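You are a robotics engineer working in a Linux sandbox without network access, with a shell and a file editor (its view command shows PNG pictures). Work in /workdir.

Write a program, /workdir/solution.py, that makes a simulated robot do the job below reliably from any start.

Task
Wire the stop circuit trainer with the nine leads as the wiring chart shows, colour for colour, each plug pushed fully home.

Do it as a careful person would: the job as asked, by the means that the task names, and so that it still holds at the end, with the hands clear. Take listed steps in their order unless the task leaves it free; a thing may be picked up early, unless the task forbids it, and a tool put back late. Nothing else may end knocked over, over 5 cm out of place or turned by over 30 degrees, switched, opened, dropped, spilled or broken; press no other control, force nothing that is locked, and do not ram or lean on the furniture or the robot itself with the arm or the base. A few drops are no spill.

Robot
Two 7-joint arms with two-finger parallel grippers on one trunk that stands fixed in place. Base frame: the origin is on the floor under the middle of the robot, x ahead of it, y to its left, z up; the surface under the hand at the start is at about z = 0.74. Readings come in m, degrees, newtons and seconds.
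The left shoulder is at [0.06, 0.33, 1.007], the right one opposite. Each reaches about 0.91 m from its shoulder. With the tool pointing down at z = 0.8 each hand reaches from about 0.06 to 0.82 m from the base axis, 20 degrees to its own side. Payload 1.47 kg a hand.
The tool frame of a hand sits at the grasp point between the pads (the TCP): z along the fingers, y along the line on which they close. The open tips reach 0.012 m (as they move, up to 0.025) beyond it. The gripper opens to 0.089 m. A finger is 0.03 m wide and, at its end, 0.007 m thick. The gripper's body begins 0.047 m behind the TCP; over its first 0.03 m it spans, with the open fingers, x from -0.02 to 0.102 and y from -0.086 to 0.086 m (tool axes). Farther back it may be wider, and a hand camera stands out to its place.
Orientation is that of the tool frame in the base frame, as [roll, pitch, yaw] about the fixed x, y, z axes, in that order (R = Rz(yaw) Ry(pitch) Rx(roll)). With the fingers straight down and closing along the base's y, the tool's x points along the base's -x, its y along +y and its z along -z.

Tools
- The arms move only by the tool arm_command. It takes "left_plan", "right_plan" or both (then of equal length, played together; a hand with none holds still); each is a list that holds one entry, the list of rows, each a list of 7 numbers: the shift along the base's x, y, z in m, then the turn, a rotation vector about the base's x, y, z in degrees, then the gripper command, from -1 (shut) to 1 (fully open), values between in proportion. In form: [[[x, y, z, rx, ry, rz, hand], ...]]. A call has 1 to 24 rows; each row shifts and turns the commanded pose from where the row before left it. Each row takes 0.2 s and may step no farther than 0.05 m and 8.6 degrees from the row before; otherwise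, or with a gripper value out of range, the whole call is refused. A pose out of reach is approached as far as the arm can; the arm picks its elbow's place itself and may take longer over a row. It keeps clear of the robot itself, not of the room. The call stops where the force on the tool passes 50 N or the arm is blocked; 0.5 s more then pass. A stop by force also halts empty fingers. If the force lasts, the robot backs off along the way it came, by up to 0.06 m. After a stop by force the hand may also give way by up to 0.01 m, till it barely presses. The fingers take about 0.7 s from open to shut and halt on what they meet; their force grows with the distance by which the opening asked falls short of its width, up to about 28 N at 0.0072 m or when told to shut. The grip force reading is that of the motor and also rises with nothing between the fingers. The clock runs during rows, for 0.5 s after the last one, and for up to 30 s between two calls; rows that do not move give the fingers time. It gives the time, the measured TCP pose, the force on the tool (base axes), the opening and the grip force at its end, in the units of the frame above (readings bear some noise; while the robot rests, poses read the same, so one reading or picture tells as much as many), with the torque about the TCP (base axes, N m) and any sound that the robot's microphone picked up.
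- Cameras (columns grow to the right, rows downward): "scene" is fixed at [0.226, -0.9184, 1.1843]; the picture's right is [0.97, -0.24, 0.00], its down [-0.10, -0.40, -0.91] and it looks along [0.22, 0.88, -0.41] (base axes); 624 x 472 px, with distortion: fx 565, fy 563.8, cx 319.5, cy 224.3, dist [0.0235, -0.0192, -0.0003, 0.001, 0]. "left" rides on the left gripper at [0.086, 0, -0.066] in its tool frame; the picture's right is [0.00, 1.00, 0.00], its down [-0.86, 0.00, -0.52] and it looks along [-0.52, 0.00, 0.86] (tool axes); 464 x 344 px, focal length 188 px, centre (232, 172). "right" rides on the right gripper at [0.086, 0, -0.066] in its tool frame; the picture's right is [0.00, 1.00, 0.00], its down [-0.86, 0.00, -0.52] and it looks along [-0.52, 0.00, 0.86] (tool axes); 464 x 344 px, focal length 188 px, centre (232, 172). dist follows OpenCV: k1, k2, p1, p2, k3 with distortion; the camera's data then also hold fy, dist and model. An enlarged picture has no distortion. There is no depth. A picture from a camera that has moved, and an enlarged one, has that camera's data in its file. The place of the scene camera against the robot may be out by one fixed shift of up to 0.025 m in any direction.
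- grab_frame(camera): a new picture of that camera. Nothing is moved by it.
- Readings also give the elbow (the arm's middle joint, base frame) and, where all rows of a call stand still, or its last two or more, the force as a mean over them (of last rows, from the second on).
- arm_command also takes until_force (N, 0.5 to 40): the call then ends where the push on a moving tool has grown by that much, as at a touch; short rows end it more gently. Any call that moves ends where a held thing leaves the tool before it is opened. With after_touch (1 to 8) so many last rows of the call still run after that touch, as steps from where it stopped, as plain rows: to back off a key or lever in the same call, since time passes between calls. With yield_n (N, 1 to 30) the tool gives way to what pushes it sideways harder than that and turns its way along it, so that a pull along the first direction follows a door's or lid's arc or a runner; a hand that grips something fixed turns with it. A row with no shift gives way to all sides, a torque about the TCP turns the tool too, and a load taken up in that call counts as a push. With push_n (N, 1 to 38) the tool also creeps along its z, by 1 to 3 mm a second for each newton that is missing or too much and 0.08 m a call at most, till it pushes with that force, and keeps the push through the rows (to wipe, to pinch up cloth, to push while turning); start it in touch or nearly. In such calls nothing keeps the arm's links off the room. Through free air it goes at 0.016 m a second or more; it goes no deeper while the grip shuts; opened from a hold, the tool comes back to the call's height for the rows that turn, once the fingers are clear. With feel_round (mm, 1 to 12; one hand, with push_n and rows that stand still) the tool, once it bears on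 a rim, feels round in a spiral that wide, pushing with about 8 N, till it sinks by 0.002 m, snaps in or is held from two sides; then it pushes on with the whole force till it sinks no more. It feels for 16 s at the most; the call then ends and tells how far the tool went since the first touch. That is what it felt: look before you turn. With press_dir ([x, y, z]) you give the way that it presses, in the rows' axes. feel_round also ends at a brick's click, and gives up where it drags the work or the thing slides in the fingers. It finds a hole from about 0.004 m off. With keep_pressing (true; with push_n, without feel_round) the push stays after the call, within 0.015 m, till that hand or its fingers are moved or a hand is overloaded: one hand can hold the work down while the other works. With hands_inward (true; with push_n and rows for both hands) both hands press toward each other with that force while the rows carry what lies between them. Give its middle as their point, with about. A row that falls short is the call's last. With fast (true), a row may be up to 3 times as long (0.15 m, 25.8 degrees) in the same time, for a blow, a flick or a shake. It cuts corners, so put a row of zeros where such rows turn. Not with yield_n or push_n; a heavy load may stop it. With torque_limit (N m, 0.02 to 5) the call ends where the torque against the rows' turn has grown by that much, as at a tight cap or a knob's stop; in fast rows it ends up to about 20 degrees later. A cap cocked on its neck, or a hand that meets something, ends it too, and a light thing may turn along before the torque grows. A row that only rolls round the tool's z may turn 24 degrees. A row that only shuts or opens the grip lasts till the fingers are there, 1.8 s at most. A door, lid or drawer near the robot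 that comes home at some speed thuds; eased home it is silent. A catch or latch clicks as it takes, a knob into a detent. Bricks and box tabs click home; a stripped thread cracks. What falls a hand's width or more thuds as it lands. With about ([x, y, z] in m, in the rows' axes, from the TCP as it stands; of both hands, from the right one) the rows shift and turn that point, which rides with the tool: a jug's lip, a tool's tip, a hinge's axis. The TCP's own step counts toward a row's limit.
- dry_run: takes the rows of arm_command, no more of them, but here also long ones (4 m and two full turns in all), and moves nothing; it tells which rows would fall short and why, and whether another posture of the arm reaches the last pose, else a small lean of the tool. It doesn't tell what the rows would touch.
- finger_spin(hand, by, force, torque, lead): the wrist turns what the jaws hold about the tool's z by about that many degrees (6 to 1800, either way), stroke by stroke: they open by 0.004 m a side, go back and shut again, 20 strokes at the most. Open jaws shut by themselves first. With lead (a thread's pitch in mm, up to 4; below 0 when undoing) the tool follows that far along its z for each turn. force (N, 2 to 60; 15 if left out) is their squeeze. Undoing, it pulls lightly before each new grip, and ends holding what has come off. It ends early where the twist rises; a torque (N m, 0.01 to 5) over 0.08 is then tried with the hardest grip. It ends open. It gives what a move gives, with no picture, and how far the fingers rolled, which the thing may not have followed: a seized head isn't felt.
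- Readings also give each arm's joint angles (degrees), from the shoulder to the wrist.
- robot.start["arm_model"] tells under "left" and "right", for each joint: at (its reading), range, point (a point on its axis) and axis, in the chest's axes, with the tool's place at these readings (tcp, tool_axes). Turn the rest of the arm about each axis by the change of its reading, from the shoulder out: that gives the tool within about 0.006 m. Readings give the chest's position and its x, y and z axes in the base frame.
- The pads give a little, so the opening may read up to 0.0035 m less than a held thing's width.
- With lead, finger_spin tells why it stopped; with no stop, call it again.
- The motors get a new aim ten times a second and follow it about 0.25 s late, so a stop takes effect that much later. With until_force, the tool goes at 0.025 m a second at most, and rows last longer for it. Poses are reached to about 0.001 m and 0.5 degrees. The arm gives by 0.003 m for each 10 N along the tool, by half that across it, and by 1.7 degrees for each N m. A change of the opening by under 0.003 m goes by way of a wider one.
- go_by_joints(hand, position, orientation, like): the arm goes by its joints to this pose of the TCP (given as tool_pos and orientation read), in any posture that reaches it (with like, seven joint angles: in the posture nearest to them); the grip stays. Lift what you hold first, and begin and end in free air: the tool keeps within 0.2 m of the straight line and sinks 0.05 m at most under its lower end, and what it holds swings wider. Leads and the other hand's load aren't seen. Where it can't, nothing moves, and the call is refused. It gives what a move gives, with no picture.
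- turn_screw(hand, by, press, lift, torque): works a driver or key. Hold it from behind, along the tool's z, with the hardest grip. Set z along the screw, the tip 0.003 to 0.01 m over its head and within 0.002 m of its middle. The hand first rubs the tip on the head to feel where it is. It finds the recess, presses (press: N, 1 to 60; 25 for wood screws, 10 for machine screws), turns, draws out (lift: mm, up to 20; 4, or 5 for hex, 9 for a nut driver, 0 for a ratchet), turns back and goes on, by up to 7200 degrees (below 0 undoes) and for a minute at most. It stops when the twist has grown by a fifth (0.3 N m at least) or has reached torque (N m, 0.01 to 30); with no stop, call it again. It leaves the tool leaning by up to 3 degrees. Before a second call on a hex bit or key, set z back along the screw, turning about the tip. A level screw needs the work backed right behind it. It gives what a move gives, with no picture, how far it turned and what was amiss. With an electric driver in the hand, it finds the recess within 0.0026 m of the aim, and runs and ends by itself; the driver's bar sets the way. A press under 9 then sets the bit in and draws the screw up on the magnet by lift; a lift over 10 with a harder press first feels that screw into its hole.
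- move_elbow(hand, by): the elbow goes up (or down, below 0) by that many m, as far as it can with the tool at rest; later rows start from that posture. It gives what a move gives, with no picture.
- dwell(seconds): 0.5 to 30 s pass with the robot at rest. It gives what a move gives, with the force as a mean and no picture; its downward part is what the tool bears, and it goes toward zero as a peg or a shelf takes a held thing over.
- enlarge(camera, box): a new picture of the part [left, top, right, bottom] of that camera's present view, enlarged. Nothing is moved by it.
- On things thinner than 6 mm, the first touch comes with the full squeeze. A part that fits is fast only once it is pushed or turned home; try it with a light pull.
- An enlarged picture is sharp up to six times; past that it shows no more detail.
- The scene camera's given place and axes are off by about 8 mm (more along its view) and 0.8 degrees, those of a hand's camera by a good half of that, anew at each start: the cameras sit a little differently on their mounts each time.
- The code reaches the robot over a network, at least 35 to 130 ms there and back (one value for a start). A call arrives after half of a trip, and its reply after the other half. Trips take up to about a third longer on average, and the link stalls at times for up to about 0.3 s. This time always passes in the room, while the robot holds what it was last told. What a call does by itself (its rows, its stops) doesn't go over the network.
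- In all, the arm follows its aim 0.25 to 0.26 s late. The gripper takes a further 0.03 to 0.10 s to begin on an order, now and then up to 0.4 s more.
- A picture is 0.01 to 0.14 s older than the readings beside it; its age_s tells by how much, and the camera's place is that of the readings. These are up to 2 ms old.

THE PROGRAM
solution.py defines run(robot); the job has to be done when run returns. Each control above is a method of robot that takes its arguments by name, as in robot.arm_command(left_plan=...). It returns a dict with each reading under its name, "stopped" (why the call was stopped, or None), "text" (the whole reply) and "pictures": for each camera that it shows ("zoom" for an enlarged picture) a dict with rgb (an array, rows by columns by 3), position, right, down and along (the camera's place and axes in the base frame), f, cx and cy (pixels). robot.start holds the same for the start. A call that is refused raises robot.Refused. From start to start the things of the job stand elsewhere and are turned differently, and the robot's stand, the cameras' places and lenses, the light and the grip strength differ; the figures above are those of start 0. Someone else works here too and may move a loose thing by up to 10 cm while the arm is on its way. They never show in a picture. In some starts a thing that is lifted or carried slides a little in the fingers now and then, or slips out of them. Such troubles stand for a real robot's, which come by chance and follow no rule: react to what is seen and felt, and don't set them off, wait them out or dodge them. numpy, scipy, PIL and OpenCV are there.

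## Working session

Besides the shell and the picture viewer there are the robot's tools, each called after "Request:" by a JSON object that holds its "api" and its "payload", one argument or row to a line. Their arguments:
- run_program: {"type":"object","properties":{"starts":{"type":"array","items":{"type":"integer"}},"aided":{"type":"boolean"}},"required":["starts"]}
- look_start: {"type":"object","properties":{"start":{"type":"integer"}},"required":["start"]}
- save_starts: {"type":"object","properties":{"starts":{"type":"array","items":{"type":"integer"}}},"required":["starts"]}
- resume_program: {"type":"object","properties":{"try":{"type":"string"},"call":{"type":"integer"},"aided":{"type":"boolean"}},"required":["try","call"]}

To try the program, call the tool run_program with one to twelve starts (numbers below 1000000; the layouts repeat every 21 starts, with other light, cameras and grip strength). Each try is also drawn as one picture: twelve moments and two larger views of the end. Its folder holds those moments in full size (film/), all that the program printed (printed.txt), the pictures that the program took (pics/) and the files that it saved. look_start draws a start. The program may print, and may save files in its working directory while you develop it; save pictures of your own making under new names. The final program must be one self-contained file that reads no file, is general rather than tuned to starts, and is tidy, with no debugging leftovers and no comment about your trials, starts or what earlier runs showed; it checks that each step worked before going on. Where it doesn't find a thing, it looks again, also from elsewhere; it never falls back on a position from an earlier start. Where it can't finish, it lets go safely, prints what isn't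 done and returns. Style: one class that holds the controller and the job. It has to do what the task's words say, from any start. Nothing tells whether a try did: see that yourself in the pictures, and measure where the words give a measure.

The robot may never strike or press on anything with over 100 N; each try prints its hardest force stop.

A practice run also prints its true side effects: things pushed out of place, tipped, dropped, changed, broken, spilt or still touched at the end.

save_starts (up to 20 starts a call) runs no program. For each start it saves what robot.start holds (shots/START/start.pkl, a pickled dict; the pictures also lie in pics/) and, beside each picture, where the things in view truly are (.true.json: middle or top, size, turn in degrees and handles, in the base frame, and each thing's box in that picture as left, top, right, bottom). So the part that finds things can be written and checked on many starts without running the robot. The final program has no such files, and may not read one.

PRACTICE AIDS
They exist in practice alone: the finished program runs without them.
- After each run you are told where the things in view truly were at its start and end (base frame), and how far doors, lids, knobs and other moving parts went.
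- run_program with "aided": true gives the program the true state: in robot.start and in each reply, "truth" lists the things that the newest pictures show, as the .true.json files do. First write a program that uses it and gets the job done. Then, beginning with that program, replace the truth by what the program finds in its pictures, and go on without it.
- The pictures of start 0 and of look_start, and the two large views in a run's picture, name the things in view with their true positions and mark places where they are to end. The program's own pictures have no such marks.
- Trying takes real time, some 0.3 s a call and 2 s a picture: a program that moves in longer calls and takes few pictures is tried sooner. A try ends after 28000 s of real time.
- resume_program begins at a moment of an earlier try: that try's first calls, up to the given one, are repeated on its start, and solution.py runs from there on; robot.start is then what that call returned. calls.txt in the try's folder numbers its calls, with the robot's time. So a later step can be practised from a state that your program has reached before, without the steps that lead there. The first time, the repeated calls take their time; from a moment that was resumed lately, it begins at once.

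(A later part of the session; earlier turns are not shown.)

```bash
cd /workdir; ls; ls dev; wc -l dev/core.py dev/see.py dev/job.py dev/rig.py
```

```text
dev
pics
runs
shots
solution.py
start0
__pycache__
core.py
dbg.py
ex.py
geo.py
job.py
kin.py
last.sh
log.sh
mont.py
mosaic.py
old
rig.py
see.py
show.py
t_a.py
t_b.py
t_c.py
t_d.py
t_e.py
t_f.py
t_g.py
t_h.py
t_i.py
t_j.py
t_k.py
t_l.py
t_m.py
t_n.py
t_o.py
t_p.py
t_q.py
vis.py
   500 dev/core.py
   475 dev/see.py
   848 dev/job.py
    35 dev/rig.py
  1858 total
```

```bash
cd /workdir; cat dev/core.py
```

```text
import cv2
import numpy as np
from scipy import linalg, ndimage, optimize
from scipy.spatial.transform import Rotation

cv2.setNumThreads(1)


class Core:
    HANDS = ("left", "right")
    SOCKETS = {
        "A": (0, 90), "C": (-40, 90), "B": (-80, 90), "D": (-120, 90),
        "E": (0, 0), "F": (-40, 0), "G": (-80, 0), "H": (-120, 0),
        "V+": (0, -85), "V-": (-40, -85), "IN": (-80, -85), "OUT": (-120, -85),
        "J": (0, -170), "M": (-40, -170), "P": (-120, -170),
        "K": (0, -225), "N": (-40, -225), "R": (-120, -225)}
    FACE = 0.0347
    RING = 0.00825
    WALL = 0.55
    EYE = np.array([0.0862, 0.0, -0.0658])
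    EYE_AXES = np.array([[0, 1, 0], [-0.8558, 0, -0.5173], [-0.5173, 0, 0.8558]])
    SPAN = 0.089

    def __init__(self, robot):
        self.robot = robot
        self.reading = robot.start
        self.model = robot.start["arm_model"]
        self.chest = np.array(robot.start["chest position"]), np.array(robot.start["chest axes"]).T
        self.sockets = {n: np.array([x / 1000, y / 1000, self.FACE]) for n, (x, y) in self.SOCKETS.items()}
        self.mount = {h: np.zeros(9) for h in self.HANDS}
        self.bias = {h: np.zeros(3) for h in self.HANDS}
        self.opening = {h: self.SPAN for h in self.HANDS}
        self.aim = {h: self.measured(h) for h in self.HANDS}
        self.wall, self.working, self.pops = np.inf, None, 0
        self.set_frame([0.0, 0.0, 0.74, 0.0])

    def note(self, *words):
        pass

    # ------------------------------------------------------------ frames and poses

    @staticmethod
    def unit(v):
        v = np.asarray(v, float)
        return v / (np.linalg.norm(v, axis=-1, keepdims=True) + 1e-12)

    @staticmethod
    def heading(yaw):
        return np.stack([np.cos(np.radians(yaw)), np.sin(np.radians(yaw)), np.zeros_like(yaw, float)], -1)

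    @staticmethod
    def bearing(v):
        v = np.asarray(v)
        return np.degrees(np.arctan2(v[..., 1], v[..., 0]))

    @staticmethod
    def wrap(angle):
        return (angle + 180) % 360 - 180

    @staticmethod
    def axes(pose):
        """Tool axes of a pose (x, y, z, yaw of the camera's side, its lift, roll)."""
        angles = np.asarray(pose, float)[..., 3:] * [1, -1, 1] + [0, 0, 180]
        return Rotation.from_euler("ZYX", angles, degrees=True).as_matrix()

    def set_frame(self, frame):
        """Work in the bench's frame: on the table under socket E, x toward the chart."""
        self.frame = np.array(frame, float)
        self.origin, self.turn = self.frame[:3], Rotation.from_euler("z", frame[3]).as_matrix()
        place, turn = self.turn.T @ (self.chest[0] - self.origin), self.turn.T @ self.chest[1]
        self.arms = {}
        for hand, m in self.model.items():
            axis = self.unit(m["axis"]) @ turn.T
            skew = np.array([np.cross(np.eye(3), a) for a in axis])
            self.arms[hand] = dict(
                at=np.radians(m["at"]), range=np.radians(m["range"]), point=np.array(m["point"]) @ turn.T + place,
                axis=axis, skew=skew, skew2=skew @ skew, tcp=turn @ m["tcp"] + place,
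                tool=turn @ np.array(m["tool_axes"]).T)

    def measured(self, hand):
        turn = Rotation.from_euler("xyz", self.reading[hand + "_orientation"], degrees=True)
        return np.array(self.reading[hand + "_tool_pos"], float), turn.as_matrix()

    def to_pose(self, hand, place, turn):
        yaw, tilt, roll = Rotation.from_matrix(self.turn.T @ turn).as_euler("ZYX", degrees=True)
        return np.r_[self.turn.T @ (place + self.bias[hand] - self.origin), yaw, -tilt, self.wrap(roll - 180)]

    def pose(self, hand):
        return self.to_pose(hand, *self.measured(hand))

    def aimed(self, hand):
        return self.to_pose(hand, *self.aim[hand])

    def joints(self, hand):
        return np.radians(self.reading[hand + "_joint angles"])

    def width(self, hand):
        return self.reading[hand + "_grip_width"]

    def force(self, hand):
        return self.turn.T @ self.reading[hand + "_wrist_force"]

    def other(self, hand):
        return self.HANDS[1 - self.HANDS.index(hand)]

    # ------------------------------------------------------------ kinematics

    def forward(self, hand, q):
        arm, n = self.arms[hand], len(q)
        turn, shift = np.broadcast_to(np.eye(3), (n, 3, 3)), np.zeros((n, 3))
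        points, axes = np.empty((n, 7, 3)), np.empty((n, 7, 3))
        d = (q - arm["at"])[..., None, None]
        steps = np.eye(3) + np.sin(d) * arm["skew"] + (1 - np.cos(d)) * arm["skew2"]
        for j in range(7):
            points[:, j], axes[:, j] = turn @ arm["point"][j] + shift, turn @ arm["axis"][j]
            turn = turn @ steps[:, j]
            shift = points[:, j] - turn @ arm["point"][j]
        return turn @ arm["tcp"] + shift, turn @ arm["tool"], points, axes

    def inverse(self, hand, place, turn, q, rounds, weight=np.ones(7)):
        """Least-motion steps toward the poses, as the arm's own controller takes them."""
        low, high = self.arms[hand]["range"].T
        for k in range(rounds + 1):
            p, r, points, axes = self.forward(hand, q)
            miss = np.hstack([place - p, np.cross(r, turn, axis=1).sum(2) / 2])
            if k == rounds:
                return q, np.linalg.norm(miss, axis=1) + (3 - (r * turn).sum((1, 2)) > 0.5)
            jac = np.concatenate([np.cross(axes, p[:, None] - points), axes], 2) * weight[:, None]
            step = weight * (jac @ np.linalg.solve(jac.swapaxes(1, 2) @ jac + 1e-4 * np.eye(6), miss[..., None]))[..., 0]
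            q = np.clip(q + step / np.maximum(1, np.abs(step).max(1, keepdims=True) / 0.4), low, high)

    def balls(self, hand, q):
        """The arm and the gripper's body as balls: centres (n, m, 3) and radii."""
        tcp, tool, p, a = self.forward(hand, q)
        side = a[:, 3] * 0.06 * np.sign(np.cross(p[:, 3] - p[:, 1], p[:, 5] - p[:, 3]) * a[:, 3]).sum(1, keepdims=True).clip(-1, 1)
        mix = lambda i, j, t: p[:, i] * (1 - t) + p[:, j] * t
        parts = [(mix(1, 3, 0.5), 0.065), (p[:, 3], 0.06), (p[:, 3] + side, 0.06), (p[:, 3] - side, 0.05),
                 (mix(3, 5, 0.33), 0.085), (mix(3, 5, 0.66), 0.07), (p[:, 5], 0.085), (p[:, 6], 0.055)]
        parts += [(tcp + tool @ c, r) for c, r in (
            ((0, 0, -0.12), 0.05), ((0, 0.03, -0.07), 0.03), ((0, -0.03, -0.07), 0.03), ((0.088, 0, -0.075), 0.026))]
        return np.stack([c for c, _ in parts], 1), np.array([r for _, r in parts])

    def room_gap(self, points):
        """Distance of points from the table, the wall and the chart."""
        x, y, z = np.moveaxis(points, -1, 0)
        return np.minimum(np.minimum(z, self.wall - y), self.chart_gap(points))

    def chart_gap(self, points):
        if not np.isfinite(self.wall):
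            return np.full(points.shape[:-1], np.inf)
        return (0.30 - points[..., 0]) * 0.9 + points[..., 2] * 0.42

    def strain(self, hand, q, beside=True):
        """How awkward postures are; 1 and more is not to be used."""
        low, high = self.arms[hand]["range"].T
        centres, radii = self.balls(hand, q)
        gap = (self.room_gap(centres) - radii).min(1)
        for owner, first, size in ((hand, 7, 0.092), (self.other(hand), 0, 0.115 + 0.1 * centres[..., 2].clip(0, 0.3))):
            offset = centres - self.arms[owner]["point"][0]
            column = np.hypot(np.linalg.norm(offset[..., :2], axis=2), offset[..., 2].clip(0)) - radii - size
            gap = np.minimum(gap, column[:, first:].min(1))
        if beside:
            theirs, sizes = self.balls(self.other(hand), self.joints(self.other(hand))[None])
            apart = np.linalg.norm(centres[:, :, None] - theirs[0], axis=3) - radii[:, None] - sizes
            gap = np.minimum(gap, apart.min((1, 2)) - 0.02)
        slack = np.degrees(np.minimum(q - low, high - q))
        worst = np.stack([(0.035 - gap) / 0.03, (45 - slack[:, [0, 1, 2, 4, 6]].min(1)) / 30,
                          (20 - slack[:, 3]) / 12, (22 - np.degrees(q[:, 5])) / 14, (55 - np.degrees(q[:, 3])) / 20])
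        return worst.max(0).clip(0)

    def follow(self, hand, q, paths, beside=True):
        """Play paths (n, k, 6) from postures q; gives the last postures and the worst strain."""
        worst = np.zeros(len(paths))
        for a, b in zip(paths.swapaxes(0, 1)[:-1], paths.swapaxes(0, 1)[1:]):
            n = int(np.ceil(max(np.abs(b - a)[:, :3].max() / 0.06, np.abs(b - a)[:, 3:].max() / 15, 1)))
            for k in range(1, n + 1):
                pose = a + (b - a) * k / n
                q, miss = self.inverse(hand, pose[:, :3], self.axes(pose), q, 3)
                worst = np.maximum(worst, self.strain(hand, q, beside) + 9 * (miss > 0.004))
        return q, worst

    def plan(self, hand, paths, beside=True):
        """For each path (n, k, 6) the posture to begin it in that is least awkward all along, and its strain."""
        arm, swings = self.arms[hand], np.radians([0, -25, 25, -55, 55])
        many, swing = np.repeat(paths, len(swings), 0), np.tile(swings, len(paths))
        first = many[:, 0]
        q = np.zeros((len(many), 7)) + np.radians([0, 5, 0, 120, 0, 55, 0])
        q[:, 0] = (np.radians(self.bearing(first[:, :3] - arm["point"][0])) + self.frame[3]) * arm["axis"][0, 2]
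        _, tool, _, axes = self.forward(hand, q)
        q[:, 6] = np.radians(self.wrap(first[:, 3] - self.bearing(tool[:, :, 0])) * np.sign(axes[:, 6, 2])).clip(-2.8, 2.8)
        q[:, 0], q[:, 2] = q[:, 0] - swing, swing
        q, miss = self.inverse(hand, first[:, :3], self.axes(first), q, 14, np.array([1.0, 1, 0, 1, 1, 1, 1]))
        strain = np.maximum(self.strain(hand, q, beside) + 9 * (miss > 0.002), self.follow(hand, q, many, beside)[1])
        best = (strain + 0.15 * np.abs(swing)).reshape(len(paths), -1).argmin(1) + len(swings) * np.arange(len(paths))
        return q[best], strain[best]

    def postures(self, hand, poses, beside=True):
        return self.plan(hand, np.array(poses, float).reshape(-1, 1, 6), beside)

    def unwound(self, hand, poses):
        """The present aim and the poses, each with its yaw taken the short way from the one before."""
        path = np.vstack([self.aimed(hand), np.reshape(poses, (-1, 6))])
        path[:, 3] = np.unwrap(path[:, 3], period=360)
        return path

    def foresee(self, hand, poses):
        """The posture in which straight moves through the poses would end, and whether they are safe."""
        now = self.joints(hand)[None]
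        (q,), (strain,) = self.follow(hand, now, self.unwound(hand, poses)[None])
        return q, strain < max(1, self.strain(hand, now)[0] + 0.1)

    # ------------------------------------------------------------ motion

    def command(self, hand, rows, **options):
        """Play rows, and keep track of the pose that the arm now aims for; false if they were cut short."""
        self.reading = self.robot.arm_command(**{hand + "_plan": [rows]}, **options)
        self.pops += "pop" in self.reading["text"]
        (place, turn), (now, turned) = self.aim[hand], self.measured(hand)
        places = np.cumsum([place] + [row[:3] for row in rows], 0)
        if self.reading["stopped"] or "out of reach" in self.reading["text"]:
            line = np.linspace(places[:-1], places[1:], 30).reshape(-1, 3)
            nearest = line[np.linalg.norm(line - now, axis=1).argmin()]
            self.aim[hand] = nearest if "row's line" in self.reading["text"] else now, turned
            return False
        for row in rows:
            turn = Rotation.from_rotvec(row[3:6], degrees=True).as_matrix() @ turn
        trust = 0.15 * (not any(rows[-1][:6]) and np.linalg.norm(self.force(hand)) < 2.5)
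        turn = Rotation.from_rotvec(trust * Rotation.from_matrix(turned @ turn.T).as_rotvec()).as_matrix() @ turn
        self.aim[hand] = places[-1] + trust * (now - places[-1]), turn
        return True

    def move(self, hand, poses=(), opening=None, step=0.045, turn=8.0, rest=0, **options):
        """Straight moves through the poses; false if they were cut short."""
        if opening is not None:
            self.opening[hand] = opening
        grip = float(np.clip(2 * self.opening[hand] / self.SPAN - 1, -1, 1))
        path, rows = self.unwound(hand, poses), []
        for last, pose in zip(path, path[1:]):
            n = int(np.ceil(max(np.linalg.norm((pose - last)[:3]) / step, np.linalg.norm((pose - last)[3:]) / turn, 1)))
            turns = Rotation.from_matrix(self.turn @ self.axes(np.linspace(last, pose, n + 1)))
            for spin in (turns[1:] * turns[:-1].inv()).as_rotvec(degrees=True):
                scale = min(1.0, 8.55 / (np.linalg.norm(spin) + 1e-9))
                rows.append([*(self.turn @ (pose - last)[:3] / n).tolist(), *(spin * scale).tolist(), grip])
        rows += [[0.0] * 6 + [grip]] * (rest or not rows)
        return all(self.command(hand, rows[k:k + 24], **options) for k in range(0, len(rows), 24))

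    def rise(self, hand, by, **options):
        return abs(by) < 1e-4 or self.move(hand, self.aimed(hand) + [0, 0, by, 0, 0, 0], **options)

    def travel(self, hand, poses, **options):
        """A move that is checked against the arm's limits and the room first."""
        return self.foresee(hand, poses)[1] and self.move(hand, poses, **options)

    def jump(self, hand, q):
        """Go by the joints to a posture."""
        (place,), (turn,), _, _ = self.forward(hand, q[None])
        place, turn = self.turn @ place + self.origin - self.bias[hand], self.turn @ turn
        try:
            self.reading = self.robot.go_by_joints(
                hand=hand, position=place.tolist(), like=np.degrees(q).tolist(),
                orientation=Rotation.from_matrix(turn).as_euler("xyz", degrees=True).tolist())
        except self.robot.Refused as refusal:
            self.note("jump refused", refusal, np.degrees([self.joints(hand), q]).round())
            return False
        self.pops += "pop" in self.reading["text"]
        stopped = self.reading["stopped"]
        self.aim[hand] = self.measured(hand) if stopped else (place, turn)
        return not stopped

    def glide(self, hand, q, sag):
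        """Go by the joints to a posture in legs that keep the tool within sag of a straight line."""
        between = np.linspace(self.joints(hand), q, 13)
        places, turns, _, _ = self.forward(hand, between)
        line = np.linspace(places[0], places[-1], 13)
        between = self.inverse(hand, line, turns, between, 8)[0]
        for legs in (1, 2, 3, 4, 6):
            stops = between[::12 // legs]
            way = np.linspace(stops[:-1], stops[1:], 12 // legs, endpoint=False).swapaxes(0, 1).reshape(-1, 7)
            off, strain = self.forward(hand, way)[0] - line[:-1], self.strain(hand, way)
            if np.abs(off).max() < sag and off[:, 2].min() > -0.02 and strain.max() < max(1.2, strain[0] + 0.1):
                if all(self.jump(hand, stop) for stop in stops[1:]):
                    return True
                if self.reading["stopped"] or np.abs(self.joints(hand) - stops[0]).max() > 0.1:
                    break
        return False

    def roundabout(self, hand, q):
        """Go to an easy posture on the way to another."""
        (place,), (turn,), _, _ = self.forward(hand, (self.joints(hand) + q)[None] / 2)
        shoulder = self.arms[hand]["point"][0]
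        ways = self.heading(self.bearing(place - shoulder) + np.array([0, -20, 20, -40, 40]))
        vias, strain = self.postures(hand, [np.r_[(shoulder + 0.42 * way)[:2], 0.32, self.bearing(turn[:, 0]), 0, 0] for way in ways])
        self.note("roundabout", strain)
        return strain.min() < 1 and self.glide(hand, vias[np.argmin(strain.clip(0.5))], 0.15)

    def reach(self, hand, pose, q=None, sag=0.12, step=0.045):
        """Bring the hand through free air to a pose, in a good posture."""
        if q is None:
            (q,), (strain,) = self.postures(hand, pose)
            if strain >= 1:
                return False
        end, safe = self.foresee(hand, pose)
        if not safe or np.abs(end - q).max() > 0.3:
            if not self.glide(hand, q, sag) and sag > 0.1 and self.roundabout(hand, q):
                self.glide(hand, q, sag)
        return self.travel(hand, pose, step=step, rest=1)

    # ------------------------------------------------------------ cameras

    def eye_pose(self, eye, yaw, tilt):
        """The pose that puts the camera at eye."""
        pose = np.array([0, 0, 0, yaw, tilt, 0], float)
        pose[:3] = eye - self.axes(pose) @ self.EYE
        return pose

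    def camera(self, view):
        """Place and axes (rows: right, down, along) of a view's camera, as calibrated."""
        axes, mount = np.array([view["right"], view["down"], view["along"]]), self.mount[view["hand"]]
        place = view["position"] + mount[:3] @ axes + mount[6:]
        return self.turn.T @ (place - self.origin), Rotation.from_rotvec(mount[3:6]).as_matrix() @ axes @ self.turn

    def matrix(self, view):
        place, axes = self.camera(view)
        lens = np.array([[view["f"], 0, view["cx"] - 0.5], [0, view["f"], view["cy"] - 0.5], [0, 0, 1]])
        return lens @ np.c_[axes, -axes @ place]

    def project(self, view, points):
        m = self.matrix(view)
        p = np.asarray(points) @ m[:, :3].T + m[:, 3]
        return p[..., :2] / np.maximum(p[..., 2:], 1e-3)

    def picture(self, hand, box):
        """An enlarged picture of a part of the hand camera's view."""
        view = dict(self.robot.enlarge(camera=hand, box=[int(round(b)) for b in box])["pictures"]["zoom"])
        view.update(hand=hand, tool=self.measured(hand), width=self.width(hand))
        return view

    def look(self, hand, point, span):
        """A picture about span wide of what lies round the point."""
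        lens, pose = self.lens[hand], self.pose(hand)
        seen = self.EYE_AXES @ ((point - pose[:3]) @ self.axes(pose) - self.EYE) - self.mount[hand][:3]
        size = 2 * np.array([lens["cx"], lens["cy"]])
        half = size / 2 * np.clip(lens["f"] * span / seen[2] / size[0], 1 / 6, 1)
        middle = np.clip(size / 2 + lens["f"] * seen[:2] / seen[2], half, size - half)
        return self.picture(hand, np.r_[middle - half, middle + half])

    def flatten(self, view, image, z, corner, shape, pitch):
        """What the view shows of a level plane; rows run along x and columns along y."""
        plane = np.array([[0, pitch, corner[0]], [pitch, 0, corner[1]], [0, 0, z], [0, 0, 1]])
        return cv2.warpPerspective(image, self.matrix(view) @ plane, (shape[1], shape[0]),
                                   flags=cv2.INTER_LINEAR | cv2.WARP_INVERSE_MAP)

    @staticmethod
    def sample(image, pixels):
        flat = pixels.reshape(-1, 2)
        values = ndimage.map_coordinates(image, [flat[:, 1], flat[:, 0]], output=np.float32, order=1, cval=np.nan)
        return values.reshape(pixels.shape[:-1])

    # ------------------------------------------------------------ the trainer

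    def find_trainer(self, views):
        """Match the pattern of sockets to the dark rings in the views, and set the frame by it."""
        pitch, corner, shape = 0.002, np.array([0.1, -0.7]), (330, 700)
        offsets = np.array(list(self.sockets.values()))[:, :2]
        radius = np.hypot(*np.mgrid[-8:9, -8:9]) * pitch
        inner, outer = (np.exp(-((radius - r) / 0.0015) ** 2) for r in (0.005, 0.0115))
        rings = np.zeros(shape, np.float32)
        for view in views:
            grey = self.flatten(view, view["rgb"][..., 1].astype(np.float32), self.FACE, corner, shape, pitch)
            dark, light = (cv2.filter2D(grey, -1, k / k.sum()) for k in (inner, outer))
            dullest = cv2.erode(cv2.blur(grey, (2, 2)), (np.abs(radius - 0.012) < 0.001).astype(np.uint8))
            rings = np.maximum(rings, np.clip((light - dark) / (light + 20), 0, 0.4) * (dullest > 0.3 * light))
        rings = cv2.GaussianBlur(cv2.dilate(rings, np.ones((3, 3))), (0, 0), 1)
        padded, best = np.pad(rings, 150), (0,)
        for yaw in np.radians(np.arange(-40, 40.1, 1.25)):
            cells = np.round(offsets @ [[np.cos(yaw), np.sin(yaw)], [-np.sin(yaw), np.cos(yaw)]] / pitch).astype(int) + 150
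            score = sum(padded[i:i + shape[0], j:j + shape[1]] for i, j in cells) / len(cells)
            if score.max() > best[0]:
                best = score.max(), corner + pitch * np.array(np.unravel_index(score.argmax(), shape)), yaw
        self.note("trainer", best)
        if best[0] < 0.2:
            return False
        self.set_frame([*best[1], self.origin[2], best[2]])
        return True

    def ring(self, view, centre, search):
        """The pixel at the middle of the socket's ring that lies near centre, or None."""
        grey = view["rgb"][..., 1]
        spokes = self.heading(np.arange(0, 360, 11.25))
        if search:
            grid = np.mgrid[-search:search:21j, -search:search:21j, 0:1].reshape(3, -1).T + centre
            dark, light = (self.sample(grey, self.project(view, grid[:, None] + r * spokes[::2]))
                           for r in (self.RING - 0.002, self.RING + 0.0015))
            centre = grid[np.argmax(np.nan_to_num(np.sort(light - dark, 1)[:, :12].mean(1)))]
        radii = self.RING + np.linspace(-0.0024, 0.0018, 29)
        for _ in range(2):
            profile = self.sample(grey, self.project(view, centre + spokes[:, None] * radii[:, None]))
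            if np.isnan(profile).any():
                return None
            dark, light = np.median(profile[:, 0]), np.median(profile[:, -1])
            clean = (profile[:, -1] > 0.8 * light) & (profile[:, 0] < dark + 0.25 * (light - dark))
            if clean.sum() < 24 or dark > 0.6 * light:
                return None
            edge = radii[-1] - np.trapezoid(((profile - dark) / (light - dark)).clip(0, 1), radii)
            fit = np.linalg.lstsq(np.c_[spokes[:, :2], np.ones(len(spokes))][clean], edge[clean], rcond=None)[0]
            centre = centre + [fit[0], fit[1], 0]
        return self.project(view, centre)

    def calibrate(self, views, search):
        """Fit the cameras' mounts and the bench's frame to the sockets that the views show."""
        places = np.array(list(self.sockets.values()))
        found = [[(p, self.ring(v, p, search)) for p in places] for v in views]
        found = [(v, np.array([p for p, u in f if u is not None]), np.array([u for _, u in f if u is not None]))
                 for v, f in zip(views, found) if sum(u is not None for _, u in f) >= 3]
        frame = self.frame.copy()

        def misses(x):
            self.mount = dict(zip(self.HANDS, x[:18].reshape(2, 9)))
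            self.origin, self.turn = frame[:3] + x[18:21], Rotation.from_euler("z", frame[3] + x[21]).as_matrix()
            seen = [(self.project(v, p) - u).ravel() * np.linalg.norm(p[0] - self.camera(v)[0]) / v["f"] for v, p, u in found]
            return np.concatenate(seen + [x[:18] * np.tile([0.03] * 3 + [0.015] * 3 + [0.1] * 3, 2)]) * 1000

        fit = optimize.least_squares(misses, np.r_[self.mount["left"], self.mount["right"], np.zeros(4)],
                                     loss="soft_l1", f_scale=0.2, x_scale=0.01)
        error = np.median(np.abs(misses(fit.x)[:-18])) if found else np.inf
        self.set_frame(frame + fit.x[18:])
        for hand in self.HANDS:
            shifts = [v["position"] - v["tool"][1] @ self.EYE - v["tool"][0] for v in views if v["hand"] == hand]
            self.bias[hand] = self.mount[hand][6:] + np.mean(shifts or [np.zeros(3)], 0)
        self.note("calibrated", [len(p) for _, p, _ in found], error, self.frame, self.mount, self.bias)
        return error < 0.4, [v for v, _, _ in found]

    def park(self, hand):
        """Fold the arm back over its shoulder, out of the other's way."""
        options = np.radians([[swing * (1 if hand == "left" else -1), -68, 0, 97, 0, 108, 0] for swing in (0, -10, 10)])
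        q = options[np.argmin(self.strain(hand, options, False).clip(0.5))]
        if np.abs(self.joints(hand) - q).max() > 0.2:
            self.rise(hand, max(0, 0.15 - self.pose(hand)[2]), until_force=8)
            self.glide(hand, q, 0.15) or self.roundabout(hand, q) and self.glide(hand, q, 0.19)

    def engage(self, hand):
        """Make room for this hand's work."""
        if self.working != hand:
            self.park(self.other(hand))
            self.working = hand

    def viewpoints(self, hand, centre, span):
        """Poses from which the hand's camera sees a place from four sides, with their postures."""
        height = centre[2] + np.clip(0.16 + 0.32 * span, 0.22, 0.33)
        ring = 0.42 * (height - centre[2]) * np.array([(0, 1, 0), (1, 0, 0), (0, -1, 0), (-1, 0, 0)])
        inward = self.unit((self.arms[hand]["point"][0] - centre) * [1, 1, 0])
        poses = []
        for offset in ring:
            for shift in (0, 0.05, 0.1, -0.05, -0.1):
                eye = np.r_[centre[:2], height] + offset + shift * inward
                poses.append(self.eye_pose(eye, 0, 12 - np.degrees(np.arctan2(eye[0] - centre[0], height - centre[2]))))
        q, strain = self.postures(hand, np.array(poses), False)
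        best = (strain.reshape(4, 5).clip(0.6) + 0.05 * np.arange(5)).argmin(1) + 5 * np.arange(4)
        return [(poses[k], q[k]) for k in best if strain[k] < 1]

    def inspect(self, hand, centre, span):
        """Pictures of a place from several sides."""
        self.engage(hand)
        if self.opening[hand] < self.SPAN:
            self.move(hand, opening=self.SPAN)
        stops, views = self.viewpoints(hand, centre, span), []
        first = int(np.argmin([np.abs(pose - self.pose(hand))[:3].sum() for pose, _ in stops] or [0]))
        for pose, q in stops[first:] + stops[:first]:
            if self.reach(hand, pose, q):
                views.append(self.look(hand, centre, span))
        return views

    def set_up(self):
        """Find the trainer, then calibrate both hand cameras on its sockets; gives the pictures taken."""
        self.lens = {h: self.robot.start["pictures"][h] for h in self.HANDS}
        views = [dict(self.lens[h], hand=h) for h in self.HANDS]
        for y in (None, self.pose("right")[1], -0.4, -0.15):
            if y is not None and self.reach("right", self.eye_pose([0.36, y, 0.42], 0, 22)):
                views.append(self.picture("right", (0, 0, 464, 344)))
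            if self.find_trainer(views):
                break
        else:
            return []
        self.wall, views = self.WALL, []
        middle = np.array([-0.06, -0.07, self.FACE])
        for hand, side in zip(self.HANDS, (0.1, -0.2)):
            self.engage(hand)
            towards = self.bearing(middle - self.arms[hand]["point"][0])
            for yaw, tilt, far in ((-110, -18, 0.27), (-55, 25, 0.22), (55, 5, 0.2), (110, -18, 0.27)):
                pose = np.array([0, 0, 0, towards + yaw, tilt, 0])
                sight = self.axes(pose) @ [-0.3, 0, 0.954]
                pose = self.eye_pose(middle - far * sight, pose[3], tilt)
                if pose[2] > 0.09 and self.reach(hand, pose):
                    views.append(self.look(hand, middle, 0.36))
            for x, y, z, tilt in ((-0.12, 0.12, 0.2, 10), (0.04, 0.0, 0.2, 10), (-0.12, -0.12, 0.2, 10), (-0.2, 0.0, 0.3, 10)):
                if self.reach(hand, self.eye_pose(middle + [x + 0.06, y + side / 2 + 0.035, z], 0, tilt)):
                    views.append(self.look(hand, middle, 0.36))
            self.calibrate(views, 0.012)
        good, views = self.calibrate(views, 0.003)
        return views if good else []
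```

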